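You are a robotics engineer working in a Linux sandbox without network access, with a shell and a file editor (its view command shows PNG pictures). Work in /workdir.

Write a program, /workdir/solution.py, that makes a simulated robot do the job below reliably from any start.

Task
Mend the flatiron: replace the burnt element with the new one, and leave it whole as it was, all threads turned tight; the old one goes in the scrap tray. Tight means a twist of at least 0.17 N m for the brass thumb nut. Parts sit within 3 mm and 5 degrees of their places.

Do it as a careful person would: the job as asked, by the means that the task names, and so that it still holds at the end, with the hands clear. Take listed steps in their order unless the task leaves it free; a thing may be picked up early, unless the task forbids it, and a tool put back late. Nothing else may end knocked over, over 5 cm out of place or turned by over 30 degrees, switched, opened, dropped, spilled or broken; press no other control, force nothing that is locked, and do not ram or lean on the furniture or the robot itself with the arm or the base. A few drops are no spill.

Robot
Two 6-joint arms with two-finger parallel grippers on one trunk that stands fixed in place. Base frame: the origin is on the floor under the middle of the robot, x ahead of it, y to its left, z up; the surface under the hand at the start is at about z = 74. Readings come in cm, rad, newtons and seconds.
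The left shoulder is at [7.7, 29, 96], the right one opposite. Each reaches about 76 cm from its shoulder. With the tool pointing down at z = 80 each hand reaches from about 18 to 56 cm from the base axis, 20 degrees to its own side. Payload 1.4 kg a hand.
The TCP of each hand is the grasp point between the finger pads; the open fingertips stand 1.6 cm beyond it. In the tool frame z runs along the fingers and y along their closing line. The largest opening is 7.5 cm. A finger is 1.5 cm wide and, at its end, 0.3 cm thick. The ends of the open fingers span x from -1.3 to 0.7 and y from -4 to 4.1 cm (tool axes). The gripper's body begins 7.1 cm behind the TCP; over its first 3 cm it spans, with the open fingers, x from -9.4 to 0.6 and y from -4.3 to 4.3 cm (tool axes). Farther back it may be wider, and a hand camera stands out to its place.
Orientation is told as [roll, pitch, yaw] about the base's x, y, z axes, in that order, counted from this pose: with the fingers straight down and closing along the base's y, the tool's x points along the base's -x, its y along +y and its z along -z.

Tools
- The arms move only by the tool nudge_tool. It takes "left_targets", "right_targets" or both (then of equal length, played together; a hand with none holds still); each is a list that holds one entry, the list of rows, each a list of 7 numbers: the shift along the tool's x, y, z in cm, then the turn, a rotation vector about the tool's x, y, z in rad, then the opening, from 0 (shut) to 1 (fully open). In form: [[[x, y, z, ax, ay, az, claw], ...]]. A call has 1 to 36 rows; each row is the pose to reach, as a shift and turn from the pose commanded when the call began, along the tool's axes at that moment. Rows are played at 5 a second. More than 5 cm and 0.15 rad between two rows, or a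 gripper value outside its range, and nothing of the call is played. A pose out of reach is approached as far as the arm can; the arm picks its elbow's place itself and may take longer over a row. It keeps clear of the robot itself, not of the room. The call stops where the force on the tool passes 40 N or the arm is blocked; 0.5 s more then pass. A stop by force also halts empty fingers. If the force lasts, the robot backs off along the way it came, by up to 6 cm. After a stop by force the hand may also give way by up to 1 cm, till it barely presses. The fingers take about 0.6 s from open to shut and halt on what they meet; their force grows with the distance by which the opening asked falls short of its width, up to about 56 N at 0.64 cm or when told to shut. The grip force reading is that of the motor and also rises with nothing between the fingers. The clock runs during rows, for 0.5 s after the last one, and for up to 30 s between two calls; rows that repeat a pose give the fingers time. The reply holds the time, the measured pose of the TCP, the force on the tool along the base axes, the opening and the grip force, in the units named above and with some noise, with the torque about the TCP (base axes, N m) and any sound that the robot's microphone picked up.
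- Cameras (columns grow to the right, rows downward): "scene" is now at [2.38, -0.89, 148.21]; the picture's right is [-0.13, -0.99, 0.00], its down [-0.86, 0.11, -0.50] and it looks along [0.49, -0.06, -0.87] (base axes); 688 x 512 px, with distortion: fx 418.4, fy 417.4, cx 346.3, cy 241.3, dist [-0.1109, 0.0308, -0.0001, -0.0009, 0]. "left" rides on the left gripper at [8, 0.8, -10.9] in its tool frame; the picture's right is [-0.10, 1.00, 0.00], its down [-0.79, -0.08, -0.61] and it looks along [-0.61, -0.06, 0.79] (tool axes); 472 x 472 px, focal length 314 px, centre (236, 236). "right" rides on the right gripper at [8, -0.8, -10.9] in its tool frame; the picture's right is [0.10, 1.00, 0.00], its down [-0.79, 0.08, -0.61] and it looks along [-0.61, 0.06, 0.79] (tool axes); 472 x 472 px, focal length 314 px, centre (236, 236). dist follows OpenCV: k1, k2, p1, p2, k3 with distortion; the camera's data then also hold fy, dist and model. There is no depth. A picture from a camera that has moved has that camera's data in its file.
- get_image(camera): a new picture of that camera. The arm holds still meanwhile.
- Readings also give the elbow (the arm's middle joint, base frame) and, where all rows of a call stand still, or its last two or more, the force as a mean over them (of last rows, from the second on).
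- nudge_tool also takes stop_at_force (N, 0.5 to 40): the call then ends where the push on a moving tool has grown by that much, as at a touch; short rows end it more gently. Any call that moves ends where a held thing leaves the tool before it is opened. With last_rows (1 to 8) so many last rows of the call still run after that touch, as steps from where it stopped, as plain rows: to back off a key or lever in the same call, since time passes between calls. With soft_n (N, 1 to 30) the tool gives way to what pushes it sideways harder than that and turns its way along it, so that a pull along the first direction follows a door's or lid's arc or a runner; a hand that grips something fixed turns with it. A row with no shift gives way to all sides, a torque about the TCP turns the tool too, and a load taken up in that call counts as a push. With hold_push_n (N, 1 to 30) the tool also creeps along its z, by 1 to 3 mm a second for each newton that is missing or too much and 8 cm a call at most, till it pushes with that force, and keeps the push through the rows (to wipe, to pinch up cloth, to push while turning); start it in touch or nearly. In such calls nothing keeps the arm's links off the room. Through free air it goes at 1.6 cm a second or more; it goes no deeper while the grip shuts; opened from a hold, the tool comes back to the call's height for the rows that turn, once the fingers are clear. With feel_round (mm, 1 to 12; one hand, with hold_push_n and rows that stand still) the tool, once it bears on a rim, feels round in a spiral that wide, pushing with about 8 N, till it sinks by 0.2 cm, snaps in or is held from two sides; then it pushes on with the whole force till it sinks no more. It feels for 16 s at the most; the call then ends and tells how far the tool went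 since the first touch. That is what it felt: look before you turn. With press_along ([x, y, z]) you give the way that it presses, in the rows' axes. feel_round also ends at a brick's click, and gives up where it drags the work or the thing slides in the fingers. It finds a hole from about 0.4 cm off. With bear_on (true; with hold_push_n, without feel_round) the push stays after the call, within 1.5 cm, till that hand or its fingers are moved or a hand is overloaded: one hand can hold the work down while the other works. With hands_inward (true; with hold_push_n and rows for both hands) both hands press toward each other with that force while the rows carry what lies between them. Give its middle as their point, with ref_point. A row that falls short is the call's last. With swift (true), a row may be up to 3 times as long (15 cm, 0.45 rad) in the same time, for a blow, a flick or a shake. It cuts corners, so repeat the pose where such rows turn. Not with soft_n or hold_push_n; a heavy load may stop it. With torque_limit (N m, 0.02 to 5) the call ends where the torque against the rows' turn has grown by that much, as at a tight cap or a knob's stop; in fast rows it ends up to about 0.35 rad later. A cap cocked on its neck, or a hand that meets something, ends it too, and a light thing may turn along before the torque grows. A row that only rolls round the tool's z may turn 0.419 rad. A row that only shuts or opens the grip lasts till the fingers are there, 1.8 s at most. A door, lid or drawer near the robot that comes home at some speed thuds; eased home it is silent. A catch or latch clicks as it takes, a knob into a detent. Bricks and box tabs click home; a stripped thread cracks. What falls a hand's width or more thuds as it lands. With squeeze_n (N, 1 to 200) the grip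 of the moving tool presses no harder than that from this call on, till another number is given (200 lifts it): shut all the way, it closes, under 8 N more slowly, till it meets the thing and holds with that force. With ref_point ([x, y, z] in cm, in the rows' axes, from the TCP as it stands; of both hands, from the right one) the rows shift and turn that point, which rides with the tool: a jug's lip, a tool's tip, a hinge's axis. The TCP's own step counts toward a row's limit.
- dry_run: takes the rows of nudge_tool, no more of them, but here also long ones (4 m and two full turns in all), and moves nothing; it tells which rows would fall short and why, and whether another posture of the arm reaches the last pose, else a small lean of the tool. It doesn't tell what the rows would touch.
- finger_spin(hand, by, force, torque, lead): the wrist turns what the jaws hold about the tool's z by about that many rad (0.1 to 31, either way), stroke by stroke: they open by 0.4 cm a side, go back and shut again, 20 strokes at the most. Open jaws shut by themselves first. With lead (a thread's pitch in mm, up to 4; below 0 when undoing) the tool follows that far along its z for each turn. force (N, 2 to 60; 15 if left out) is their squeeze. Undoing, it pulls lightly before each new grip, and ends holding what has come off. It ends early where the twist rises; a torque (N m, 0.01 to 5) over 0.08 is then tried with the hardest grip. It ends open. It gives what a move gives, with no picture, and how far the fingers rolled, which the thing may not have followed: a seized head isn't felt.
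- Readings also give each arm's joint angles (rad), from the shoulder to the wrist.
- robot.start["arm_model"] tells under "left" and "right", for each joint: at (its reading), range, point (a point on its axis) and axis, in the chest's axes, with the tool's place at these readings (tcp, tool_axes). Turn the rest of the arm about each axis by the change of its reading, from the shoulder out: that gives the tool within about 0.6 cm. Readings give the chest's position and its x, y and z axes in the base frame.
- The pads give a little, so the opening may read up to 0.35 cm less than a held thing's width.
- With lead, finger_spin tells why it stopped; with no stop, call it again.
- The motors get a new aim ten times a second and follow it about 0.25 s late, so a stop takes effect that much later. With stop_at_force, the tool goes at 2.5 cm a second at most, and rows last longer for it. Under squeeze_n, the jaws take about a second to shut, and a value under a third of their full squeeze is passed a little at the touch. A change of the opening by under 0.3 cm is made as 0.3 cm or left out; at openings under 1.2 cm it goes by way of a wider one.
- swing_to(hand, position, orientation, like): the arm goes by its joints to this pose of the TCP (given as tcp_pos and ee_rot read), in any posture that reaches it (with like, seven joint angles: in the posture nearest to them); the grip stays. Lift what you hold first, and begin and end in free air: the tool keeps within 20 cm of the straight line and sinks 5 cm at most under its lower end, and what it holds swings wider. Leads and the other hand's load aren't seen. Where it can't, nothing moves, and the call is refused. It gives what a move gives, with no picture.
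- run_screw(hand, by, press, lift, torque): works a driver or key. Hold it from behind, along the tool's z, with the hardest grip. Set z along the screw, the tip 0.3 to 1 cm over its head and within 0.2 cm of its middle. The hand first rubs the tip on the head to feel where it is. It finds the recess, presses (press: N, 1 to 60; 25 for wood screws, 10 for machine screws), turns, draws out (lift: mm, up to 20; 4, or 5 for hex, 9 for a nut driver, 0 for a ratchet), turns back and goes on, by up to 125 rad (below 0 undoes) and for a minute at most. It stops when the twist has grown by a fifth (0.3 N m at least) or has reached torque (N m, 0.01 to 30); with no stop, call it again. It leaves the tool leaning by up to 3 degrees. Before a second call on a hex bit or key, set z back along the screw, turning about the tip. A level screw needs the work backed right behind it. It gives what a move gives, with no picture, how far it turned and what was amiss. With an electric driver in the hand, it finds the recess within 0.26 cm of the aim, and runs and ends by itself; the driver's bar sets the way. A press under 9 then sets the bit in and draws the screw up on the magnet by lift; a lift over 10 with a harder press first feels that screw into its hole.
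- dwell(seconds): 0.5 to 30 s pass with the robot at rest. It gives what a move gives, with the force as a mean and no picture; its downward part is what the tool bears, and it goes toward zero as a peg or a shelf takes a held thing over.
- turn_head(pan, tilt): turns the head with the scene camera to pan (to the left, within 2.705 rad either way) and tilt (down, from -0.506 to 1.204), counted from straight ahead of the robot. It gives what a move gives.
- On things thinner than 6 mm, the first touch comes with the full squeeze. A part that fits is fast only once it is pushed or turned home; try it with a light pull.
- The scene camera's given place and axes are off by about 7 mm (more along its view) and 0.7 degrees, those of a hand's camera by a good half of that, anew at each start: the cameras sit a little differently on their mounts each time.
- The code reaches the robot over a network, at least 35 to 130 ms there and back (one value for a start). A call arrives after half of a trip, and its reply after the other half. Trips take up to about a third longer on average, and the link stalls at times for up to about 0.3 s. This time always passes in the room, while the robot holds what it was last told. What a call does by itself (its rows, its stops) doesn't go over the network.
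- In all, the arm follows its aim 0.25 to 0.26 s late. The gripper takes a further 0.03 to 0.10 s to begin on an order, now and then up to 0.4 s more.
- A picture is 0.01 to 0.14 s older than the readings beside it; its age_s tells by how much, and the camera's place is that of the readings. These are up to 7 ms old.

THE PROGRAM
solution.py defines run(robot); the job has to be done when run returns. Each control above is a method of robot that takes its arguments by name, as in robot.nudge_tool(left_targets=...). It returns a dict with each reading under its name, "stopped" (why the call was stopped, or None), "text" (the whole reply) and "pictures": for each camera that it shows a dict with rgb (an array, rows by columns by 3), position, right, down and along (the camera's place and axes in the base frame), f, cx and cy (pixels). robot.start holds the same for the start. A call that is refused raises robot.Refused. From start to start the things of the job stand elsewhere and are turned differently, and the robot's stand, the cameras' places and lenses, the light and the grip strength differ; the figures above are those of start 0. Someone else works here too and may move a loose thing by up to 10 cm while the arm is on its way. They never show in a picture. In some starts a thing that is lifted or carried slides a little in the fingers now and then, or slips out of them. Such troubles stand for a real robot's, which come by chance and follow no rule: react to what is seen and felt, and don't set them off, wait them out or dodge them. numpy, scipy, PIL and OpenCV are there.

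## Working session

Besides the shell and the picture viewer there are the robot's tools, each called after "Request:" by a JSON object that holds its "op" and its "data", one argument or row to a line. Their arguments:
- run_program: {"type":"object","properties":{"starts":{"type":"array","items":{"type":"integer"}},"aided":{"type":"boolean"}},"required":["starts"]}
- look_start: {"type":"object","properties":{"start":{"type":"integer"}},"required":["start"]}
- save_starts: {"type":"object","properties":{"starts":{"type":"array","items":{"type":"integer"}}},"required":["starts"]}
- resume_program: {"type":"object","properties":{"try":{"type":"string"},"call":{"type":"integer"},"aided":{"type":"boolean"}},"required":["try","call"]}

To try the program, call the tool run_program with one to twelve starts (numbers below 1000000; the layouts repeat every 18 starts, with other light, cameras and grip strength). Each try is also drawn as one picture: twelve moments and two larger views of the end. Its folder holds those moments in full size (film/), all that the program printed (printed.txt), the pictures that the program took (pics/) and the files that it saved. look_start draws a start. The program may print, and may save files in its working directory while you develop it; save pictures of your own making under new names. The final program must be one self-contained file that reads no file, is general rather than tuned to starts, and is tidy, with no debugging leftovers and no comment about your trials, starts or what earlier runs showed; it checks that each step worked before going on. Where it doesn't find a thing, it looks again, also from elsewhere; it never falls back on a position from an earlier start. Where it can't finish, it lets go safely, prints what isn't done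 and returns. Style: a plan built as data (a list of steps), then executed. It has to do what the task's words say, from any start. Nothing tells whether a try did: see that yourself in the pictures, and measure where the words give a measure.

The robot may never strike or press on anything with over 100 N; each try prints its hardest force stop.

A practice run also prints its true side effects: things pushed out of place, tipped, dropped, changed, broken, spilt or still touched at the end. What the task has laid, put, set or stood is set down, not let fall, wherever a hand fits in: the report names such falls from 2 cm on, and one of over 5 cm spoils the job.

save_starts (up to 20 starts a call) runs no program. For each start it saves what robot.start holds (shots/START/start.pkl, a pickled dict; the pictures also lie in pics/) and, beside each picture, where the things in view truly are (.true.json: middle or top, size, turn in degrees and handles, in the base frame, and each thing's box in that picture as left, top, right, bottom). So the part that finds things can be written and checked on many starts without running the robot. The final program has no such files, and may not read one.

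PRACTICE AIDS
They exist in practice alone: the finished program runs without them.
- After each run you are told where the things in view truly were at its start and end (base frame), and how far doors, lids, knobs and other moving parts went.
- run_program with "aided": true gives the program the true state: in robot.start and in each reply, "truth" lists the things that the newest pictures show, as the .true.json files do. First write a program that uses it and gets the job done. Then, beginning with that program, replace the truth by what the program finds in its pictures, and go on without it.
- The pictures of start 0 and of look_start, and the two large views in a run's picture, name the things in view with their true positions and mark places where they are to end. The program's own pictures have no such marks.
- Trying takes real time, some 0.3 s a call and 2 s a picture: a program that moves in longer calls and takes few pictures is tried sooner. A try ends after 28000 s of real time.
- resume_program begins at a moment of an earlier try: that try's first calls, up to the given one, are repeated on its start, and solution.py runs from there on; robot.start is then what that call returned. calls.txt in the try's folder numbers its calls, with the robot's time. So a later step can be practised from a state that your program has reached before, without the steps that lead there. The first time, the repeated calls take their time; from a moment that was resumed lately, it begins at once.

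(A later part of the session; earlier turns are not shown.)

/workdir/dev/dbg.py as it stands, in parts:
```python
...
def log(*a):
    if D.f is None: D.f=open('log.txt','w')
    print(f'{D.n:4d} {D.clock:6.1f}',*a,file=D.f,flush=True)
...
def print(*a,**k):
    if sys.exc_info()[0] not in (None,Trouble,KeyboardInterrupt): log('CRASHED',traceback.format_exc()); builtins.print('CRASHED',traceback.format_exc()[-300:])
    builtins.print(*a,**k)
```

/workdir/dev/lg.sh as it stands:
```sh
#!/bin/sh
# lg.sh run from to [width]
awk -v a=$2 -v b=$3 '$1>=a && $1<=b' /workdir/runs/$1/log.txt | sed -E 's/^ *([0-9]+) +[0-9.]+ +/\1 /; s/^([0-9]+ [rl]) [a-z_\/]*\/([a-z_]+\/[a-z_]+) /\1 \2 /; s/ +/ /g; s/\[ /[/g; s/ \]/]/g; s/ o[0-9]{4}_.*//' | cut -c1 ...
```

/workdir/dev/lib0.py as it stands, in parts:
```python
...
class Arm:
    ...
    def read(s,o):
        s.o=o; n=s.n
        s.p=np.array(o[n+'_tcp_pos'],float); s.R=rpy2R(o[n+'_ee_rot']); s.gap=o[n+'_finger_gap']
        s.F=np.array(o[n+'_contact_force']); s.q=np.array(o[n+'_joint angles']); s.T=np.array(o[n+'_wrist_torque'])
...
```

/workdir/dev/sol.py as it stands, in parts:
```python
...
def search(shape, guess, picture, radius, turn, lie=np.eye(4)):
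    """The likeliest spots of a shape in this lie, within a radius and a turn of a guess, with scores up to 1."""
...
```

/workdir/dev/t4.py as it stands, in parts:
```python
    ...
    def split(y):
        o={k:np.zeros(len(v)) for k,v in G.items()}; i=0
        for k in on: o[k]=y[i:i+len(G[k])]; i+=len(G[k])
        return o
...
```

```bash
cd /workdir; sh dev/lg.sh 033_start202 998 1060 170 | grep -v "T soleplate" | head -120
```

```text
998 SEE soleplate True [26.88 -22.57 75.20 y-101.4 t[0.5 0.1]] d [-0.02 0.03 -0.][0.2 0. -0.1] score [0.79 0.64 0.62] share [0.91 0.91 0.53 0.91 0.92] view [0.97 0.97 0.9
998 SITS plate True [-0. 0.05 -0.18][0.6 0.2 -0.1] 1.0 0.93
998 T pressure plate [27.7, -23.4, 76.8] -101.0 0 [76.0, 77.6]
998 STEP 20 put on the thermostat 2252
998 TAKE right thermostat 1.6 0.2 2.5
999 r travel/swing 11 [39.66 -44.54 83.06 y104.1 t[-2.7 10.8]] lag [-0.2 0.23 0.17][-0.4 0. 0.6] F [-1.1, 0.4, -0.3] tw 0.02 g 4.35 0.1
1000 r glance/snapshot 1 [39.66 -44.56 83.06 y104.1 t[-2.7 10.8]] lag [-0.2 0.21 0.17][-0.4 0. 0.6] F [-1.1, 0.9, 0.1] tw 0.01 g 4.35 0.0
1001 SEE thermostat True [39.70 -44.49 74.97 y-167.2 t[-0.1 -0.1]] d [-0.13 0.08 -0.02][0. -0. -0.6] score [0.8 0.54 0.47] share [0.8 0.8 0.48 0.8 0.8] view [1. 1. 1. 1. 
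1001 T thermostat [40.5, -44.4, 77.0] -166.0 0 [74.9, 79.2]
1002 r glide/steer 1 [39.86 -44.68 82.80 y102.7 t[-2.4 11.3]] lag [-0.18 0.22 0.07][-0.1 0.1 0.5] F [-1.3, 0.1, 0.5] tw 0.01 g 4.35 0.0
1003 r glide/steer 2 [40.11 -44.81 81.25 y102.6 t[-2. 11.1]] lag [0.12 0.09 0.27][-0.3 -0.2 0.3] F [0.0, -0.5, 0.5] tw 0.01 g 4.35 0.1
1004 r glide/steer 2 [39.78 -44.69 79.41 y102.6 t[-2.5 11.3]] lag [0.13 0.09 0.38][-0.2 -0.1 0.1] F [-1.7, 1.7, 0.4] tw -0.03 g 4.35 0.1
1005 r glide/steer 2 [39.88 -44.73 77.52 y102.6 t[-2.3 11.2]] lag [0.27 0.05 0.34][-0.2 -0.1 -0.1] F [0.0, 0.7, 0.7] tw 0.03 g 4.35 0.0
1006 r glide/steer 1 [39.73 -44.66 77.39 y102.9 t[-2.3 11.2]] lag [0.21 0.09 0.19][-0.2 -0.2 -0.1] F [1.4, -0.8, 0.1] tw 0.0 g 4.35 0.0
1007 r grip/set_fingers 1 [39.59 -44.65 77.31 y102.9 t[-2.5 11.3]] lag [0.07 0.1 0.11][-0. -0. -0.] F [0.5, -0.1, -0.6] tw 0.0 g 2.7 42.3
1008 r take/lift 1 [39.51 -44.60 77.36 y102.9 t[-2.7 11.5]] lag [-0.07 0.05 -0.24][0.2 0.2 0.1] F [0.0, 0.0, -0.6] tw -0.01 g 2.7 41.8
1009 r glide/steer 2 [39.50 -44.63 78.69 y102.8 t[-2.9 11.5]] lag [-0.13 0.05 -0.38][0.3 0.5 0.] F [-1.8, 0.1, -0.3] tw 0.01 g 2.7 41.8
1010 r glide/steer 2 [39.60 -44.66 80.26 y102.9 t[-2.1 11.1]] lag [-0.11 0.03 -0.43][0.1 0.2 0.] F [-0.8, -0.2, -0.3] tw -0.03 g 2.7 42.2
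1011 GRASP thermostat d [-0.03 0.07 -0.][-0.1 -0.2 -0.] nom [-0.06 0.07 -0.26][-0.1 -0.4 -0.] share [0.93] [39.56 -44.51 77.90 y-167.1 t[-0.6 0.2]]
1011 T thermostat [40.3, -44.4, 80.0] -167.0 0 [77.8, 82.2]
1012 r travel/swing 16 [27.45 -21.60 91.97 y168.2 t[-12.1 2.3]] lag [0.22 0.06 -0.02][0.1 0.1 -0.4] F [1.5, 0.2, -0.5] tw 0.02 g 2.7 42.3
1013 r hover_over_seat/travel 4 [27.51 -21.70 84.64 y168.6 t[-11.6 2.2]] lag [0.27 -0.03 0.21][0.1 -0.4 -0.] F [-0.5, 0.1, 0.8] tw -0.03 g 2.7 41.5
1014 GRASP thermostat d [0.01 0.03 0.01][0.1 -0.1 0.] nom [-0.06 0.11 -0.25][0. -0.5 0.] share [0.85] [27.34 -21.57 82.26 y-101.4 t[0.1 0.]]
1014 T thermostat [28.1, -21.5, 84.5] -101.0 0 [82.3, 86.6]
1014 SEE soleplate True [26.88 -22.66 75.14 y-101.5 t[0.5 0.1]] d [-0. -0.09 -0.06][-0. 0.1 -0.2] score [0.66 0.55 0.49] share [0.89 0.45 0.36 0.89 0.89] view [0.9 0.89 0
1014 FEEL
1015 r glide/steer 2 [27.40 -21.54 82.68 y168.6 t[-11.6 2.2]] lag [0.22 -0.05 0.11][0.1 -0.6 0.] F [0.7, -0.1, 1.0] tw 0.01 g 2.7 42.0
1016 r glide/steer 2 [27.31 -21.44 80.99 y168.2 t[-12.1 2.4]] lag [0.22 -0.16 0.22][0.2 -0.7 -0.3] F [1.3, 0.3, -0.3] tw 0.02 g 2.7 41.9
1017 r glide/steer 1 [27.16 -21.35 80.86 y168.2 t[-12.5 2.1]] lag [0.08 -0.15 0.17][-0. -0.2 -0.3] F [-0.9, -1.0, 0.2] tw 0.02 g 2.7 42.2
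1018 r glide/steer 1 [27.21 -21.25 80.86 y168.2 t[-12.4 2.2]] lag [0.02 -0.06 0.16][-0.1 -0.1 -0.4] F [-0.3, 0.2, 0.0] tw 0.03 g 2.7 41.7
1019 r glide/steer 1 [27.25 -21.27 80.78 y168.8 t[-12.4 2.2]] lag [-0.01 -0.02 0.07][-0.1 0.2 0.] F [-1.5, -0.9, -0.5] tw -0.01 g 2.7 42.3
1020 r glide/steer 1 [27.33 -21.24 80.76 y168.3 t[-12.2 2.2]] lag [0.03 0.05 -0.01][-0.2 0.2 -0.1] F [0.4, -0.1, -0.5] tw 0.0 g 2.7 42.1
1021 r touch_tips/steer 5 [27.46 -21.19 79.89 y168.6 t[-11.6 2.6]] lag [0.19 0.2 0.6][0.2 -0.3 -0.1] F [0.1, -0.1, 4.2] tw -0.01 g 2.7 41.9
1021 DEPTH thermostat 0.28 [-0.67 0.14 0.52 y0.1 t[0.5 -0.4]]
1021 T thermostat [28.1, -21.1, 79.7] -102.0 0 [77.6, 81.9]
1022 r thread_on/feel_tip 2 [27.00 -21.31 80.87 y168.6 t[-12.5 2.4]] lag [-0.3 -0.02 -0.3][0.1 0.5 0.] F [-0.4, 0.0, -1.2] tw -0.01 g 2.7 42.1
1023 GRASP thermostat d [0.13 -0.01 0.03][0.3 -0.1 0.1] nom [0.07 0.09 -0.5][0.3 -0.6 0.1] share [0.88] [26.75 -21.18 78.83 y-101.4 t[0.9 0.2]]
1023 T thermostat [27.7, -21.2, 80.7] -101.0 1 [78.5, 82.9]
1023 FELT
1024 r glide/steer 1 [27.61 -21.74 80.62 y168.5 t[-11.6 2.5]] lag [-0.03 0.06 0.03][0. -0.1 0.1] F [0.6, 0.5, -1.1] tw -0.05 g 2.7 41.8
1025 r glide/steer 1 [27.52 -21.80 80.34 y168.4 t[-11.9 2.4]] lag [0.11 0.05 -0.02][-0.1 -0.2 -0.] F [0.1, 0.2, 0.4] tw 0.01 g 2.7 42.0
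1026 r glide/steer 1 [27.41 -21.82 80.27 y168.4 t[-12. 2.5]] lag [0.17 0.04 -0.06][-0.2 -0.2 -0.1] F [-0.5, -0.4, 0.1] tw -0.02 g 2.7 42.1
1027 r glide/steer 1 [27.26 -21.81 80.25 y168.6 t[-12.3 2.7]] lag [0.1 0.04 -0.11][0.1 -0.1 -0.] F [0.3, 0.6, -0.5] tw -0.01 g 2.7 42.3
1028 r touch_tips/steer 4 [27.48 -21.79 79.88 y168.6 t[-11.8 2.8]] lag [0.29 0.07 0.77][0.3 -0.5 0.] F [0.2, 0.1, 5.8] tw 0.03 g 2.7 42.2
1029 GRASP thermostat d [-0.01 -0. 0.][0.1 -0.1 0.] nom [0.06 0.09 -0.5][0.4 -0.7 0.1] share [0.84] [27.20 -21.67 77.81 y-101.4 t[0. -0.]]
1029 T thermostat [28.1, -21.6, 79.8] -101.0 0 [77.6, 81.9]
1029 DEPTH thermostat 0.03 [-0.03 0.09 0.77 y0.1 t[0.2 -0.5]]
1029 T thermostat [28.1, -21.6, 79.8] -101.0 0 [77.6, 81.9]
1030 r dab/jiggle 10 [27.51 -21.75 79.89 y169.1 t[-11.6 3.]] lag [0.14 0.06 0.81][0.3 -0.2 0.3] F [0.5, -0.5, 4.7] tw -0.01 g 2.7 42.5
1031 GRASP thermostat d [-0. 0. 0.][0.1 -0.1 0.] nom [0.06 0.09 -0.49][0.5 -0.8 0.1] share [0.87] [27.28 -21.59 77.80 y-101.1 t[-0.2 -0.3]]
1031 T thermostat [28.1, -21.6, 79.8] -101.0 1 [77.6, 81.9]
1031 DEPTH thermostat 0.03 [-0.12 0.15 0.77 y0.5 t[0.5 -0.6]]
1031 T thermostat [28.1, -21.6, 79.8] -101.0 1 [77.6, 81.9]
1032 r thread_on/dab 2 [27.14 -21.80 80.61 y168.6 t[-12.4 2.9]] lag [-0.02 0.06 -0.15][0.2 -0. -0.] F [1.1, -0.3, -0.8] tw 0.0 g 2.7 41.3
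1033 GRASP thermostat d [-0. -0.02 0.][0.1 -0.1 0.] nom [0.05 0.08 -0.49][0.6 -0.9 0.1] share [0.86] [26.87 -21.69 78.50 y-101.4 t[0.5 0.1]]
1033 T thermostat [27.8, -21.7, 80.4] -102.0 1 [78.2, 82.6]
1034 r glide/steer 1 [27.20 -21.79 80.56 y168.6 t[-12.2 3.]] lag [-0.06 0.08 0.06][0.2 -0.2 0.] F [-0.5, -0.3, 0.2] tw -0.03 g 2.7 41.9
1035 r glide/steer 1 [27.23 -21.84 80.41 y168.6 t[-12.1 2.9]] lag [0.01 0.07 0.08][0.2 -0.5 0.1] F [0.3, -0.4, -0.4] tw 0.01 g 2.7 42.1
1036 r glide/steer 1 [27.18 -21.86 80.33 y168.6 t[-12.3 3.]] lag [0.01 0.04 0.06][0.2 -0.5 0.1] F [-0.4, 0.0, -0.2] tw -0.01 g 2.7 42.0
1037 r touch_tips/steer 4 [27.14 -21.86 79.90 y168.5 t[-12.6 2.9]] lag [0.01 0.02 0.94][0.2 -0.3 0.1] F [0.5, 0.5, 6.3] tw -0.03 g 2.7 41.9
1038 GRASP thermostat d [-0.01 -0.01 0.][0.1 -0.1 0.] nom [0.05 0.07 -0.49][0.8 -1. 0.2] share [0.9] [26.88 -21.76 77.78 y-101.5 t[0.6 0.3]]
1038 T thermostat [27.8, -21.7, 79.8] -101.0 1 [77.6, 82.0]
1038 DEPTH thermostat 0.06 [0.12 -0.20 0.74 y0.0 t[-0.2 0.1]]
1038 T thermostat [27.8, -21.7, 79.8] -101.0 1 [77.6, 82.0]
1039 r dab/jiggle 10 [27.12 -21.85 79.91 y168.8 t[-12.6 3.]] lag [0.06 0.03 0.83][0.1 -0. 0.2] F [0.6, 0.3, 5.9] tw 0.03 g 2.7 41.6
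1040 GRASP thermostat d [-0. -0. 0.01][-0. -0.1 -0.] nom [0.04 0.07 -0.48][0.8 -1.1 0.2] share [0.88] [26.86 -21.73 77.78 y-101.3 t[0.6 0.1]]
1040 T thermostat [27.7, -21.7, 79.8] -101.0 1 [77.6, 82.0]
1040 DEPTH thermostat 0.06 [0.10 -0.23 0.74 y0.3 t[0. 0.1]]
1040 T thermostat [27.7, -21.7, 79.8] -101.0 1 [77.6, 82.0]
1041 r thread_on/dab 2 [26.87 -21.95 80.44 y168.5 t[-13.4 2.7]] lag [-0.29 -0.04 -0.23][-0.1 0.6 0.1] F [-0.2, 0.3, -0.6] tw -0.01 g 2.7 41.8
1042 GRASP thermostat d [0. -0. 0.01][0.1 -0. 0.] nom [0.04 0.07 -0.47][0.8 -1.1 0.2] share [0.83] [26.58 -21.84 78.32 y-101.5 t[1.4 0.6]]
1042 T thermostat [27.5, -21.8, 80.2] -101.0 2 [78.0, 82.4]
1043 r glide/steer 1 [27.62 -21.77 80.52 y168.8 t[-12.3 3.1]] lag [0.01 -0.08 -0.07][-0.1 0.3 0.3] F [-0.2, -0.1, -0.5] tw 0.0 g 2.7 42.0
1044 r glide/steer 1 [27.47 -21.80 80.41 y168.6 t[-12.2 3.1]] lag [0.13 -0.13 -0.05][-0.1 0. 0.3] F [-0.2, 1.0, -0.9] tw 0.03 g 2.7 41.5
1045 r glide/steer 1 [27.22 -21.81 80.35 y168.5 t[-12.4 3.2]] lag [0.04 -0.19 -0.07][-0.2 -0.1 0.1] F [1.2, -0.2, -0.3] tw 0.01 g 2.7 42.3
1046 r touch_tips/steer 4 [27.33 -21.65 79.64 y168.4 t[-12.2 3.3]] lag [0.13 -0.11 0.53][-0.1 -0.5 -0.1] F [-1.4, -0.9, 3.4] tw -0.02 g 2.7 41.9
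1047 GRASP thermostat d [-0.03 0. 0.01][0. -0.2 0.] nom [0.02 0.07 -0.46][0.9 -1.3 0.2] share [0.89] [27.13 -21.52 77.48 y-101.7 t[0. 0.]]
1047 T thermostat [28.0, -21.5, 79.4] -102.0 1 [77.3, 81.6]
1047 DEPTH thermostat 0.35 [-0.17 -0.01 0.45 y-0.2 t[0.2 -0.5]]
1047 T thermostat [28.0, -21.5, 79.4] -102.0 1 [77.3, 81.6]
1048 r dab/jiggle 10 [27.38 -21.64 79.59 y168.6 t[-12.3 3.4]] lag [0.1 0.01 0.79][0. 0.1 0.1] F [0.2, -0.1, 4.8] tw 0.04 g 2.7 41.9
1049 GRASP thermostat d [-0. 0. 0.01][0. -0.1 -0.] nom [0.01 0.07 -0.46][0.9 -1.4 0.2] share [0.88] [27.17 -21.53 77.44 y-101.5 t[-0. 0.1]]
1049 T thermostat [28.0, -21.5, 79.4] -101.0 1 [77.3, 81.6]
1049 DEPTH thermostat 0.4 [-0.16 0.04 0.40 y0.0 t[0.2 -0.5]]
1049 T thermostat [28.0, -21.5, 79.4] -101.0 1 [77.3, 81.6]
1050 r thread_on/dab 3 [27.10 -21.64 80.63 y168.4 t[-12.5 3.2]] lag [-0.08 -0.02 -0.18][-0.1 0. 0.1] F [-0.1, -0.1, -0.3] tw -0.01 g 2.7 42.2
1051 GRASP thermostat d [0. -0.01 0.01][0. -0. 0.] nom [0.02 0.07 -0.45][0.9 -1.4 0.2] share [0.87] [26.88 -21.51 78.50 y-101.6 t[0.1 0.2]]
1051 T thermostat [27.8, -21.5, 80.4] -102.0 1 [78.3, 82.6]
1052 r glide/steer 1 [27.31 -21.68 80.60 y168.6 t[-12.6 3.3]] lag [-0.06 0.22 0.06][-0.1 -0.3 0.1] F [-1.1, -1.2, -0.6] tw 0.0 g 2.7 41.5
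1053 r glide/steer 1 [27.31 -21.82 80.56 y168.5 t[-12.7 3.3]] lag [-0.01 0.24 0.18][-0.2 -0.3 0.] F [-0.4, 0.7, -0.6] tw 0.0 g 2.7 41.9
1054 r glide/steer 1 [27.36 -21.90 80.34 y168.5 t[-12.7 3.4]] lag [0.09 0.23 0.1][-0.1 -0.4 -0.1] F [-0.3, -0.5, -0.2] tw 0.01 g 2.7 41.7
1055 r glide/steer 1 [27.32 -21.95 80.34 y168.8 t[-12.9 3.4]] lag [0.13 0.19 0.08][-0. -0.4 0.1] F [-0.1, 0.7, 0.0] tw 0.01 g 2.7 41.8
1056 r touch_tips/steer 4 [27.36 -21.96 79.94 y168.9 t[-12.8 3.4]] lag [0.26 0.15 0.96][0.1 -0.5 0.3] F [0.4, -1.2, 5.6] tw 0.0 g 2.7 41.4
1057 GRASP thermostat d [-0. -0. 0.][0.1 -0. 0.] nom [0.01 0.06 -0.44][0.9 -1.5 0.2] share [0.92] [27.11 -21.85 77.76 y-101.3 t[0.4 0.1]]
1057 T thermostat [28.0, -21.9, 79.8] -101.0 1 [77.6, 82.0]
1057 DEPTH thermostat 0.07 [0.16 0.04 0.73 y0.2 t[0.1 -0.1]]
1057 T thermostat [28.0, -21.9, 79.8] -101.0 1 [77.6, 82.0]
1058 r dab/jiggle 10 [27.28 -21.92 79.92 y168.9 t[-12.7 3.6]] lag [0. 0.05 0.82][0.2 -0.1 -0.] F [0.1, -0.8, 6.0] tw 0.03 g 2.7 41.7
1059 GRASP thermostat d [-0.01 0. 0.01][-0. -0.1 -0.] nom [0.01 0.07 -0.44][0.9 -1.5 0.2] share [0.89] [27.07 -21.76 77.75 y-101.4 t[0.2 -0.3]]
1059 T thermostat [27.9, -21.8, 79.8] -101.0 2 [77.6, 82.0]
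1059 DEPTH thermostat 0.08 [0.09 -0.02 0.72 y0.2 t[0.4 -0.3]]
1059 T thermostat [27.9, -21.8, 79.8] -101.0 2 [77.6, 82.0]
1060 r thread_on/dab 2 [26.94 -22.07 80.42 y168.8 t[-13.8 3.2]] lag [-0.25 0.07 -0.25][-0.2 0.6 0.1] F [0.3, -0.1, -1.7] tw -0.03 g 2.7 41.9
```

```bash
cd /workdir; for s in 200 201 202 203 204 205 206 207; do echo == $s; grep -A1 "DEPTH thermostat\|LOWER thermostat" runs/033_start$s/log.txt | grep -v "^--" | awk '/DEPTH/{printf "%s:", $5} /LOWER/{printf "L%s:", $7} / T thermostat/{gsub(/[\[,]/,"",$10); printf "%s ", $10}' | tail -c 700; echo; grep "SITS thermostat" runs/033_start$s/log.txt | cut -c1-120; done
```

```text
== 200
L-0.14:L-0.12:L-0.08:L0.80:L0.52:L-0.13:L-0.36:L-0.06:L-0.13:L-0.14:0.15:0.4:0.38:0.39:0.96:L-0.21:
1305 1888.0 SITS thermostat True [ 0.02 -0.05 -0.17][-0.  0.  0.] 0.98 1.0 o1305_sits_thermostat
== 201
L-0.49:L-0.43:L-0.46:L-0.34:L-0.37:L-0.38:0.35:0.28:0.41:0.29:0.3:0.34:0.35:0.29:0.31:0.56:L-0.08:
 967 1376.5 SITS thermostat True [-0.06  0.02 -0.19][ 0. -0. -0.] 0.98 1.0 o0967_sits_thermostat
== 202
L0.08:L-0.19:L-0.34:L0.15:L0.03:L-0.22:L0.16:L0.03:0.28:0.03:0.03:0.06:0.06:0.35:0.4:0.07:0.08:0.1:0.16:0.08:0.04:0.04:0.09:0.12:0.11:0.11:0.12:0.12:0.2:0.22:0.12:0.02:0.08:0.05:0.07:0.06:0.06:0.11:0.14:0.11:0.42:0.1:0.07:0.13:0.13:0.14:0.08:0.1:0.07:0.09:0.12:0.13:-0.61:L0.15:0.07:0.06:0.08:0.56:L0.22:
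1318 1656.8 SITS thermostat True [-0.11 -0.04  0.25][ 0. -0. -0.] 1.0 1.0 o1318_sits_thermostat
== 203
L-0.05:L-0.20:L-0.49:L-0.46:0.43:-0.04:-0.04:-0.02:0.01:0.02:0.0:0.07:0.03:0.39:0.39:0.11:-0.02:0.01:0.0:0.03:0.04:0.03:0.04:0.05:0.06:0.09:0.08:-0.0:-0.02:0.03:0.03:0.34:0.31:0.04:0.0:0.07:0.05:0.11:-0.05:-0.08:-0.02:-0.0:0.07:0.02:0.01:0.03:0.07:0.07:-0.61:L0.25:0.19:-0.04:-0.03:0.59:L0.16:
1327 1732.1 SITS thermostat True [ 0.01 -0.05 -0.07][ 0. -0. -0.] 0.95 1.0 o1327_sits_thermostat
== 204
L0.03:L-0.13:L-0.14:L0.01:L-0.02:0.18:0.02:0.06:0.06:0.1:0.09:0.11:0.14:0.18:0.68:L-0.02:
 857 1140.5 SITS thermostat True [ 0.1   0.   -0.19][-0.  0. -0.] 0.98 1.0 o0857_sits_thermostat
== 205
L-0.10:L-0.18:L-0.28:L0.12:L0.13:L0.19:L-0.41:L-0.39:0.28:0.04:0.03:0.05:0.08:0.05:0.1:0.05:0.52:L0.19:
1132 1625.2 SITS thermostat True [ 0.15  0.04 -0.16][ 0.  0. -0.] 0.98 1.0 o1132_sits_thermostat
== 206
L0.20:L-0.06:L-0.54:L-0.22:L0.03:L-0.02:0.29:0.42:0.42:0.05:0.08:0.05:0.42:0.07:0.08:0.08:0.09:0.16:-0.06:-0.06:-0.03:-0.04:0.0:-0.03:0.04:0.4:0.01:0.01:0.1:-0.03:-0.02:0.03:0.01:0.02:-0.02:0.04:0.02:0.06:0.07:0.08:0.02:0.02:0.08:0.41:0.04:0.04:0.08:0.08:0.1:0.1:-0.56:L0.14:0.08:0.06:0.64:L-0.04:
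1205 1623.9 SITS thermostat True [ 0.09  0.11 -0.16][-0.  0. -0.] 0.98 1.0 o1205_sits_thermostat
== 207
L0.19:L5.15:L-0.11:L0.20:L0.07:0.18:0.62:L0.13:
 928 1334.2 SITS thermostat True [ 0.03 -0.04 -0.09][ 0. -0. -0.] 0.98 1.0 o0928_sits_thermostat
```

```bash
cd /workdir; sh dev/lg.sh 033_start202 1318 1366 170 | grep -v "T soleplate" | cut -c1-165 | grep -v "glide/steer" | head -90
```

```text
1318 SEE soleplate True [26.82 -22.54 75.16 y-101.4 t[0.5 0.1]] d [0. 0. 0.02][-0. 0. -0.1] score [0.75 0.65 0.63] share [0.92 0.51 0.52 0.92 0.92] view [0.96 0.97 0
1318 SITS thermostat True [-0.11 -0.04 0.25][0. -0. -0.] 1.0 1.0
1318 T thermostat [27.8, -21.6, 79.7] -102.0 0 [77.6, 81.9]
1318 STEP 21 put on the cover 2733
1319 r travel/swing 14 [27.27 -21.78 91.39 y-102.1 t[-0.7 -0.2]] lag [0.11 -0.21 0.03][-0.2 0.1 -0.7] F [-0.2, 1.2, 0.0] tw -0.05 g 4.42 0.1
1320 r glance/snapshot 1 [27.26 -21.77 91.38 y-102.2 t[-0.7 -0.2]] lag [0.1 -0.2 0.02][-0.2 0.2 -0.8] F [0.5, -0.1, -0.2] tw -0.01 g 4.42 0.0
1321 SEE soleplate True [27.06 -22.60 75.10 y-101.5 t[0.4 0.1]] d [0.24 -0.07 -0.07][-0.1 -0.1 -0.1] score [0.66 0.58 0.56] share [0.91 0.91 0.38 0.91 0.9] view [0.8
1321 TAKE right cover 3.1 0 2.5
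1322 r travel/swing 7 [30.28 -39.11 85.09 y-137.4 t[-0.7 -0.5]] lag [-0.04 0.38 0.1][-0.1 0.2 0.4] F [-1.4, 0.6, 0.2] tw -0.02 g 6.21 0.1
1323 r glance/snapshot 1 [30.28 -39.11 85.09 y-137.5 t[-0.7 -0.5]] lag [-0.04 0.38 0.1][-0.1 0.2 0.3] F [-0.4, -0.8, 0.5] tw 0.02 g 6.21 0.1
1324 SEE cover True [29.55 -40.20 75.18 y-137.8 t[0.5 0.4]] d [0.01 0.01 -0.02][-0. -0. 0.1] score [0.55 0.48 0.43] share [0.8 0.8 0.3 0.8 0.8] view [0.81 0.81 0.78 
1324 T chrome cover [30.4, -39.9, 77.2] -138.0 0 [74.9, 79.5]
1330 r grip/set_fingers 1 [30.27 -39.53 80.31 y-137.7 t[-0.7 -0.5]] lag [0.05 -0.16 0.09][-0.2 0.1 -0.3] F [-0.6, -0.7, 0.3] tw 0.02 g 4.5 42.6
1331 r take/lift 1 [30.19 -39.50 80.48 y-137.8 t[-0.9 -0.5]] lag [-0.08 0.03 -0.13][-0. 0.2 -0.1] F [-0.3, 1.0, -2.7] tw 0.0 g 4.5 43.3
1334 GRASP cover d [-0.04 0.07 -0.][0. 0.1 0.1] nom [-0.13 0.06 -0.16][0.1 -0.1 0.2] share [0.84] [29.52 -40.09 78.22 y-137.9 t[0.7 0.5]]
1334 T chrome cover [30.4, -39.9, 80.2] -138.0 0 [77.9, 82.5]
1335 r travel/swing 13 [27.53 -21.67 94.80 y-101.7 t[-0.7 -0.1]] lag [0.1 0.05 -0.12][0.1 0.1 -0.4] F [0.6, 0.9, -1.2] tw 0.02 g 4.5 42.4
1336 GRASP cover d [0.01 -0. -0.01][0.1 -0. 0.1] nom [-0.12 0.06 -0.17][0.2 -0.1 0.2] share [0.81] [27.22 -22.46 89.66 y-101.9 t[0.4 0.]]
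1336 T chrome cover [27.9, -22.4, 91.7] -102.0 1 [89.3, 94.2]
1341 r touch_tips/steer 4 [27.43 -21.68 88.17 y-101.2 t[-0.7 -0.1]] lag [0.16 -0.02 0.27][0.1 -0.4 -0.3] F [-0.5, -0.4, -1.3] tw -0.01 g 4.5 42.7
1342 GRASP cover d [-0.01 -0.01 0.01][0.1 -0. 0.] nom [-0.13 0.05 -0.16][0.2 -0.1 0.3] share [0.84] [27.14 -22.52 83.02 y-101.5 t[0.4 0.1]]
1342 T chrome cover [27.9, -22.4, 85.1] -101.0 1 [82.7, 87.5]
1342 DEPTH cover 0.87 [-0.07 0.02 7.12 y-0.1 t[0. -0.]]
1342 T chrome cover [27.9, -22.4, 85.1] -101.0 1 [82.7, 87.5]
1343 r lower/steer 3 [27.46 -21.72 87.31 y-101.3 t[-0.4 -0.4]] lag [0.21 -0.05 1.01][-0.1 -0.7 -0.4] F [-0.4, 0.9, 7.7] tw -0.04 g 4.5 42.9
1344 r lower/jiggle 18 [27.43 -21.77 86.69 y-101.7 t[-0.2 -0.4]] lag [-0.04 -0.05 0.18][-0. -0.2 -0.4] F [0.7, -0.3, -1.3] tw 0.0 g 4.5 42.9
1345 r lower/steer 2 [27.48 -21.74 86.03 y-100.9 t[-0.9 -0.6]] lag [0.04 -0.13 0.23][-0.5 -0. -0.1] F [0.4, -0.1, -0.7] tw 0.01 g 4.5 43.3
1346 r lower/steer 3 [27.39 -21.70 84.37 y-101.0 t[-0.4 -0.2]] lag [0.03 -0.16 0.17][-0.5 -0.2 0.] F [1.0, -0.5, -2.3] tw 0.01 g 4.5 43.0
1347 r lower/steer 3 [27.29 -21.72 82.79 y-101.1 t[-0.7 -0.2]] lag [-0.06 -0.21 0.19][-0.5 -0.1 0.1] F [-0.7, 0.0, -1.7] tw 0.01 g 4.5 43.0
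1348 r lower/steer 3 [27.30 -21.71 81.52 y-101.1 t[-1.1 -0.4]] lag [-0.13 -0.25 0.48][-0.6 0.3 0.1] F [-1.7, -1.0, 2.9] tw 0.01 g 4.5 42.6
1349 r lower/steer 2 [27.31 -21.72 81.48 y-101.6 t[-1. -0.4]] lag [-0.19 -0.29 1.14][-0.8 0.7 -0.3] F [-1.1, 0.8, 10.5] tw 0.01 g 4.5 42.8
1350 r lower/jiggle 18 [27.41 -21.80 81.48 y-102.0 t[-0.8 -0.9]] lag [0.1 -0.08 0.8][-0.5 -0.2 -0.5] F [-0.3, -0.5, 7.5] tw 0.0 g 4.5 43.1
1351 r lower/steer 2 [27.38 -21.73 81.46 y-101.6 t[-0.8 -0.9]] lag [0.11 -0.14 1.48][-1.2 0. -0.8] F [-0.3, 0.0, 14.1] tw -0.04 g 4.5 43.3
1352 r lower/jiggle 18 [27.41 -21.76 81.49 y-101.9 t[-0.8 -1.1]] lag [0.02 -0.04 0.83][-0.2 -0. -0.3] F [-1.4, 0.8, 7.1] tw 0.01 g 4.5 42.9
1353 r lower/steer 2 [27.40 -21.73 81.46 y-101.6 t[-0.9 -1.]] lag [0.05 -0.09 1.5][-1. 0.2 -0.8] F [-0.7, 1.3, 14.8] tw -0.02 g 4.5 43.2
1354 r lower/jiggle 18 [27.40 -21.78 81.51 y-101.9 t[-1.2 -1.3]] lag [0. -0.04 0.85][-0.3 0.2 -0.3] F [-1.5, 1.2, 6.4] tw 0.03 g 4.5 43.1
1355 r lower/steer 2 [27.40 -21.76 81.47 y-101.6 t[-0.4 -0.8]] lag [0.03 -0.13 1.52][-1. 0. -0.8] F [0.1, 1.7, 13.8] tw -0.08 g 4.5 42.5
1356 r lower/jiggle 18 [27.42 -21.77 81.51 y-101.6 t[-0.6 -1.]] lag [0.02 -0.01 0.84][-0.1 0.1 0.] F [-0.9, -0.2, 5.8] tw 0.06 g 4.5 42.9
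1357 r lower/steer 2 [27.40 -21.80 81.46 y-101.6 t[-0.5 -1.1]] lag [0.05 -0.13 1.48][-1. -0. -0.4] F [-1.1, 0.1, 12.5] tw 0.01 g 4.5 43.1
1358 r lower/jiggle 18 [27.43 -21.81 81.51 y-102.0 t[-0.6 -1.3]] lag [0.02 -0.01 0.86][-0.2 0.2 -0.4] F [-1.1, 1.1, 9.1] tw 0.0 g 4.5 43.1
1359 r lower/steer 2 [27.42 -21.81 81.42 y-101.8 t[-0.3 -1.2]] lag [0.08 -0.14 1.46][-1.3 -0.2 -1.] F [-2.1, 1.2, 13.9] tw -0.03 g 4.5 42.4
1360 r lower/jiggle 18 [27.41 -21.83 81.43 y-102.5 t[-0.6 -1.8]] lag [-0.01 -0.02 0.82][-0.6 0.3 -0.7] F [-1.6, 0.4, 8.5] tw -0.04 g 4.5 43.0
1361 r lower/steer 2 [27.40 -21.78 81.39 y-101.5 t[-0.7 -1.5]] lag [0.03 -0.13 1.48][-1.9 0.3 -1.] F [-2.2, 2.5, 16.6] tw -0.02 g 4.5 43.5
1362 r lower/jiggle 18 [27.40 -21.84 81.43 y-102.0 t[-0.1 -2.2]] lag [0. -0.06 0.84][-0.7 -0.5 -0.4] F [-1.6, 1.2, 7.9] tw -0.07 g 4.5 43.1
1363 r lower/steer 2 [27.38 -21.74 81.39 y-101.3 t[-0.7 -1.3]] lag [0.01 -0.12 1.5][-1.8 -0.4 -0.5] F [-2.9, 1.3, 14.9] tw -0.05 g 4.5 43.0
1364 r lower/jiggle 18 [27.39 -21.80 81.46 y-102.1 t[-0.2 -1.4]] lag [0.02 -0.06 0.86][-0.1 -0.5 -0.8] F [-1.4, 0.8, 6.8] tw 0.01 g 4.5 43.0
1364 TROUBLE the cover doesn't come to rest in its place
1364 LOWER cover [0.22 0.09 0.45 y-0.9 t[-1.1 -0.6]]
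1364 T chrome cover [27.9, -22.4, 78.4] -102.0 1 [75.9, 80.9]
1364 RECOVER
1364 T new element [27.9, -22.3, 76.6] -102.0 0 [75.7, 77.6]
1364 T pressure plate [27.6, -23.4, 76.8] -102.0 0 [76.0, 77.6]
1364 T thermostat [28.0, -21.5, 79.6] -102.0 7 [77.2, 81.9]
1364 T chrome cover [27.9, -22.4, 78.4] -102.0 1 [75.9, 80.9]
1364 T red heat knob [37.5, 6.9, 75.5] -42.0 0 [74.9, 76.2]
1364 T black iron handle [44.4, -16.0, 77.5] -127.0 0 [74.9, 80.1]
1364 T brass thumb nut [28.2, 15.6, 75.7] -105.0 0 [74.9, 76.5]
1364 T brass thumb nut [28.6, 7.8, 75.7] 12.0 0 [74.9, 76.5]
1364 T burnt element [33.4, -3.8, 75.8] -12.0 0 [74.9, 76.8]
1364 T scrap None -88.0 None None
1364 T iron repair board [37.9, -6.7, 74.8] -88.0 0 [74.0, 75.7]
1364 T scrap tray [45.8, 22.6, 76.3] -88.0 0 [74.9, 77.7]
1365 r recover/free_hand 2 [27.39 -21.80 81.46 y-102.0 t[-0.2 -1.4]] lag [0.01 -0.06 0.86][-0.1 -0.5 -0.7] F [-1.2, 0.5, 5.4] tw -0.03 g 4.5 42.6
1365 DEPTH cover 7.48 [0.15 0.10 0.45 y-0.9 t[-1.1 -0.6]]
1365 T chrome cover [27.9, -22.4, 78.4] -102.0 1 [75.9, 80.9]
```

```bash
cd /workdir; sh dev/lg.sh 033_start202 1290 1317 170 | grep -v "T soleplate" | cut -c1-175 | grep -v "glide/steer" | head -60; ls runs/033_start202 | grep "o13[01]"
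```

```text
1291 r touch_tips/steer 5 [27.56 -21.10 80.27 y168.7 t[-12.2 2.5]] lag [0.22 0.01 0.81][0.1 -0.4 0.] F [0.3, 0.1, 5.0] tw -0.02 g 2.7 42.9
1291 DEPTH thermostat 0.07 [-0.64 0.21 0.73 y0.1 t[-0. -0.]]
1291 T thermostat [28.2, -21.0, 79.8] -101.0 1 [77.6, 81.9]
1292 r thread_on/feel_tip 2 [27.16 -21.17 81.18 y168.6 t[-13.1 2.3]] lag [-0.28 -0.11 -0.24][-0. 0.5 -0.2] F [0.0, -0.2, -1.2] tw 0.02 g 2.7 43.1
1293 GRASP thermostat d [0.02 -0.02 0.01][0.1 -0.2 0.] nom [0. 0.07 -0.13][0.4 -0.7 -0.1] share [0.8] [26.85 -21.09 78.72 y-101.1 t[1.3 0.4]]
1293 T thermostat [27.8, -21.1, 80.6] -101.0 2 [78.4, 82.8]
1293 FELT
1296 r touch_tips/steer 4 [27.53 -21.58 80.24 y168.6 t[-11.5 2.9]] lag [0.17 0.19 0.8][0.2 -0.6 0.1] F [1.2, -1.0, 5.4] tw -0.02 g 2.7 42.9
1297 GRASP thermostat d [-0. 0. 0.][0.1 -0.2 0.] nom [0. 0.07 -0.13][0.4 -0.9 -0.1] share [0.79] [27.28 -21.48 77.78 y-101.4 t[-0.3 -0.1]]
1297 T thermostat [28.2, -21.4, 79.8] -102.0 0 [77.6, 81.9]
1297 DEPTH thermostat 0.06 [-0.12 0.23 0.74 y-0.1 t[0.3 -0.8]]
1297 T thermostat [28.2, -21.4, 79.8] -102.0 0 [77.6, 81.9]
1298 r dab/jiggle 10 [27.50 -21.55 80.22 y168.5 t[-11.7 3.]] lag [0.04 0.07 0.8][-0. 0.1 -0.1] F [-1.7, -1.6, 3.9] tw 0.01 g 2.7 43.0
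1299 GRASP thermostat d [-0. -0. 0.][0.1 -0.2 0.] nom [-0. 0.06 -0.13][0.5 -1. -0.] share [0.79] [27.25 -21.42 77.75 y-101.4 t[-0.3 -0.1]]
1299 T thermostat [28.1, -21.4, 79.8] -101.0 0 [77.6, 81.9]
1299 DEPTH thermostat 0.08 [-0.18 0.18 0.72 y-0.1 t[0.3 -0.8]]
1299 T thermostat [28.1, -21.4, 79.8] -101.0 0 [77.6, 81.9]
1300 r thread_on/dab 2 [27.14 -21.74 80.95 y168.6 t[-12.5 2.9]] lag [-0.22 -0.01 -0.22][0.2 0.4 0.1] F [-0.7, -0.1, -1.0] tw -0.02 g 2.7 43.0
1301 GRASP thermostat d [-0. 0.02 0.][0.1 -0.1 0.] nom [-0.01 0.08 -0.12][0.6 -1.1 -0.] share [0.84] [26.87 -21.61 78.49 y-101.4 t[0.4 0.2]]
1301 T thermostat [27.8, -21.5, 80.4] -101.0 1 [78.2, 82.6]
1307 r touch_tips/steer 4 [27.17 -21.70 80.24 y169.0 t[-12.6 3.2]] lag [0.22 0.08 0.88][0.2 -0.4 0.4] F [-0.5, -0.8, 6.8] tw 0.08 g 2.7 42.4
1308 GRASP thermostat d [-0.24 0.01 0.44][0.2 -0.1 0.1] nom [-0.25 0.09 0.31][0.9 -1.2 0.] share [0.77 0.85 0.56 0.6 0.89] [27.04 -21.59 77.28 y-101.0 t[0.4 0.]]
1308 T thermostat [27.8, -21.6, 79.8] -101.0 1 [77.6, 81.9]
1308 DEPTH thermostat 0.56 [0.03 0.02 0.24 y0.3 t[0.1 -0.1]]
1308 T thermostat [27.8, -21.6, 79.8] -101.0 1 [77.6, 81.9]
1309 r lower/steer 2 [27.27 -21.69 80.19 y168.4 t[-12.7 3.1]] lag [0.32 0.09 1.53][0. -0.3 0.1] F [0.5, -0.6, 11.4] tw 0.01 g 2.7 43.0
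1309 LOWER thermostat [-0.06 0.14 0.22 y-0.3 t[-0.2 0.]]
1309 T thermostat [27.8, -21.5, 79.8] -102.0 1 [77.6, 82.0]
1310 r put_on/let_go 1 [27.18 -21.70 80.31 y168.3 t[-13. 3.1]] lag [-0.09 -0.01 0.12][-0.1 0.3 -0.] F [0.6, 0.0, 0.0] tw 0.0 g 2.7 42.9
1311 r let_go/set_fingers 1 [27.25 -21.70 80.20 y168.4 t[-12.7 3.1]] lag [-0.02 -0.01 0.01][-0. 0. 0.1] F [0.2, 0.0, 0.1] tw -0.01 g 4.42 0.1
1317 r put_on/snapshot 1 [27.31 -21.75 91.39 y168.3 t[-12.6 3.2]] lag [-0.11 -0.07 -0.13][0.2 0.3 -0.3] F [1.2, -0.1, -1.1] tw 0.02 g 4.42 0.1
o1301_grasp_thermostat.jpg
o1308_grasp_thermostat.jpg
o1318_see_soleplate.jpg
o1318_sits_thermostat.jpg
```

```bash
cd /workdir; cat > dev/t60.py <<'E'
import re,glob,numpy as np
rows=[]
for f in sorted(glob.glob('runs/*/log.txt')):
    L=open(f).read().split('\n'); prev=None
    for i,l in enumerate(L):
        m=re.search(r'GRASP (.*?) d \[(.*?)\]\[(.*?)\] nom \[(.*?)\]\[(.*?)\] share \[(.*?)\] \[(.*?) y',l)
        if not m: continue
        n=m[1]; d=np.array(m[2].split(),float); sh=np.array(m[6].split(),float); est=np.array(m[7].split(),float)
        tr=None
        for k in L[i+1:i+5]:
            t=re.search(r' T (.*?) \[(.*?)\] \S+ \S+ \[(.*?),',k)
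            if t and n.split()[-1] in t[1]:
                c=np.array(t[2].split(','),float); c[2]=float(t[3])
                if tr is None or np.linalg.norm(c-est)<np.linalg.norm(tr-est): tr=c
        off=None if tr is None else est-tr
        rows.append((f.split('/')[1],l.split()[0],n,d,sh,off,prev[1] if prev and prev[0]==n and int(l.split()[0])-prev[2]<14 else None))
        prev=(n,off,int(l.split()[0]))
np.set_printoptions(precision=2,suppress=True,linewidth=200)
print(len(rows))
for n in ('thermostat','knob','front nut','rear nut'):
    R=[r for r in rows if r[2]==n]; s=np.array([r[4][0] for r in R]); print(n,len(R),np.percentile(s,[1,5,10,25,50]))
    for r in R:
        if len(r[4])>1 and abs(r[3][2])>.2 and r[0]>'017': print('  ',r[0],r[1],r[3],r[4][0],r[4].max(),'dz err',None if r[6] is None or r[5] is None else round((r[5]-r[6])[2],2))
E
python dev/t60.py
```

```text
4947
thermostat 676 [0.58 0.73 0.78 0.83 0.87]
   025_start110 528 [-0.32  0.04  0.41] 0.55 0.9 dz err None
   025_start110 582 [-0.27  0.11  0.42] 0.67 0.83 dz err -0.39
   026_start128 521 [-0.26  0.02  0.44] 0.58 1.0 dz err -0.61
   026_start129 512 [ 0.23 -0.03  0.35] 0.58 0.7 dz err None
   026_start132 577 [-0.28  0.02  0.44] 0.6 0.89 dz err -0.53
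   026_start133 546 [-0.31 -0.01  0.44] 0.67 0.84 dz err None
   033_start200 967 [-0.58 -0.05  0.76] 0.7 0.82 dz err None
   033_start200 970 [-0.45  0.07  0.96] 0.73 0.83 dz err -0.87
   033_start200 1027 [-0.27  0.01  0.48] 0.73 0.83 dz err None
   033_start200 1030 [ 0.32 -0.04 -0.33] 0.6 0.77 dz err -0.03
   033_start200 1072 [-0.35 -0.07  0.48] 0.68 0.84 dz err -1.31
   033_start200 1279 [-0.13  0.02  0.37] 0.77 0.96 dz err -0.19
   033_start201 594 [-0.17  0.04  0.36] 0.76 0.88 dz err None
   033_start201 914 [-0.03 -0.01  0.39] 0.76 0.86 dz err 0.0
   033_start202 748 [-0.01 -0.02  0.23] 0.76 0.8 dz err None
   033_start202 751 [-0.01 -0.03  0.23] 0.74 0.74 dz err 0.19
   033_start202 839 [-0.19  0.01  0.32] 0.7 0.85 dz err -0.13
   033_start202 877 [-0.17  0.06  0.47] 0.66 0.78 dz err None
   033_start202 1308 [-0.24  0.01  0.44] 0.77 0.89 dz err -0.61
   033_start203 878 [-0.36 -0.    0.23] 0.61 0.72 dz err None
   033_start205 969 [-0.18  0.03  0.38] 0.74 0.86 dz err None
   033_start206 719 [-0.19 -0.03  0.41] 0.64 0.75 dz err None
knob 882 [0.72 0.85 0.88 0.92 0.96]
   018_start10 312 [-0.22 -0.03  0.38] 0.73 0.91 dz err None
   018_start5 349 [-0.32  0.06  0.39] 0.72 0.95 dz err -0.89
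front nut 615 [0.34 0.55 0.64 0.73 0.84]
   018_start9 203 [-0.33  0.01  0.4 ] 0.63 0.71 dz err None
   020_start48 864 [-0.39  0.02  0.27] 0.41 0.58 dz err -0.43
   020_start48 866 [ 0.01 -0.02 -0.24] 0.48 0.78 dz err 0.25
   021_start56 810 [-0.18 -0.05  0.47] 0.71 0.97 dz err None
   021_start62 1093 [-0.27 -0.31  0.93] 0.59 0.9 dz err None
   025_start110 1539 [ 0.04 -0.02  0.4 ] 0.6 0.75 dz err 0.08
   026_start130 1060 [-0.01  0.16  0.47] 0.49 0.86 dz err None
   033_start200 412 [ 0.17  0.02 -0.25] 0.75 0.87 dz err 0.02
   033_start200 467 [ 0.19 -0.02 -0.23] 0.75 0.9 dz err 0.09
   033_start202 312 [-0.18 -0.03  0.47] 0.76 0.97 dz err None
   033_start203 274 [-0.46  0.02  0.22] 0.76 0.76 dz err None
   033_start205 260 [ 0.18  0.02 -0.25] 0.72 0.86 dz err 0.73
   033_start205 321 [-0.62  0.42  1.03] 0.41 0.58 dz err None
rear nut 424 [0.57 0.64 0.67 0.73 0.84]
   021_start56 681 [-0.25  0.03  0.4 ] 0.63 0.76 dz err -0.23
   025_start110 1664 [-0.52 -0.01  0.5 ] 0.62 0.76 dz err -0.45
```

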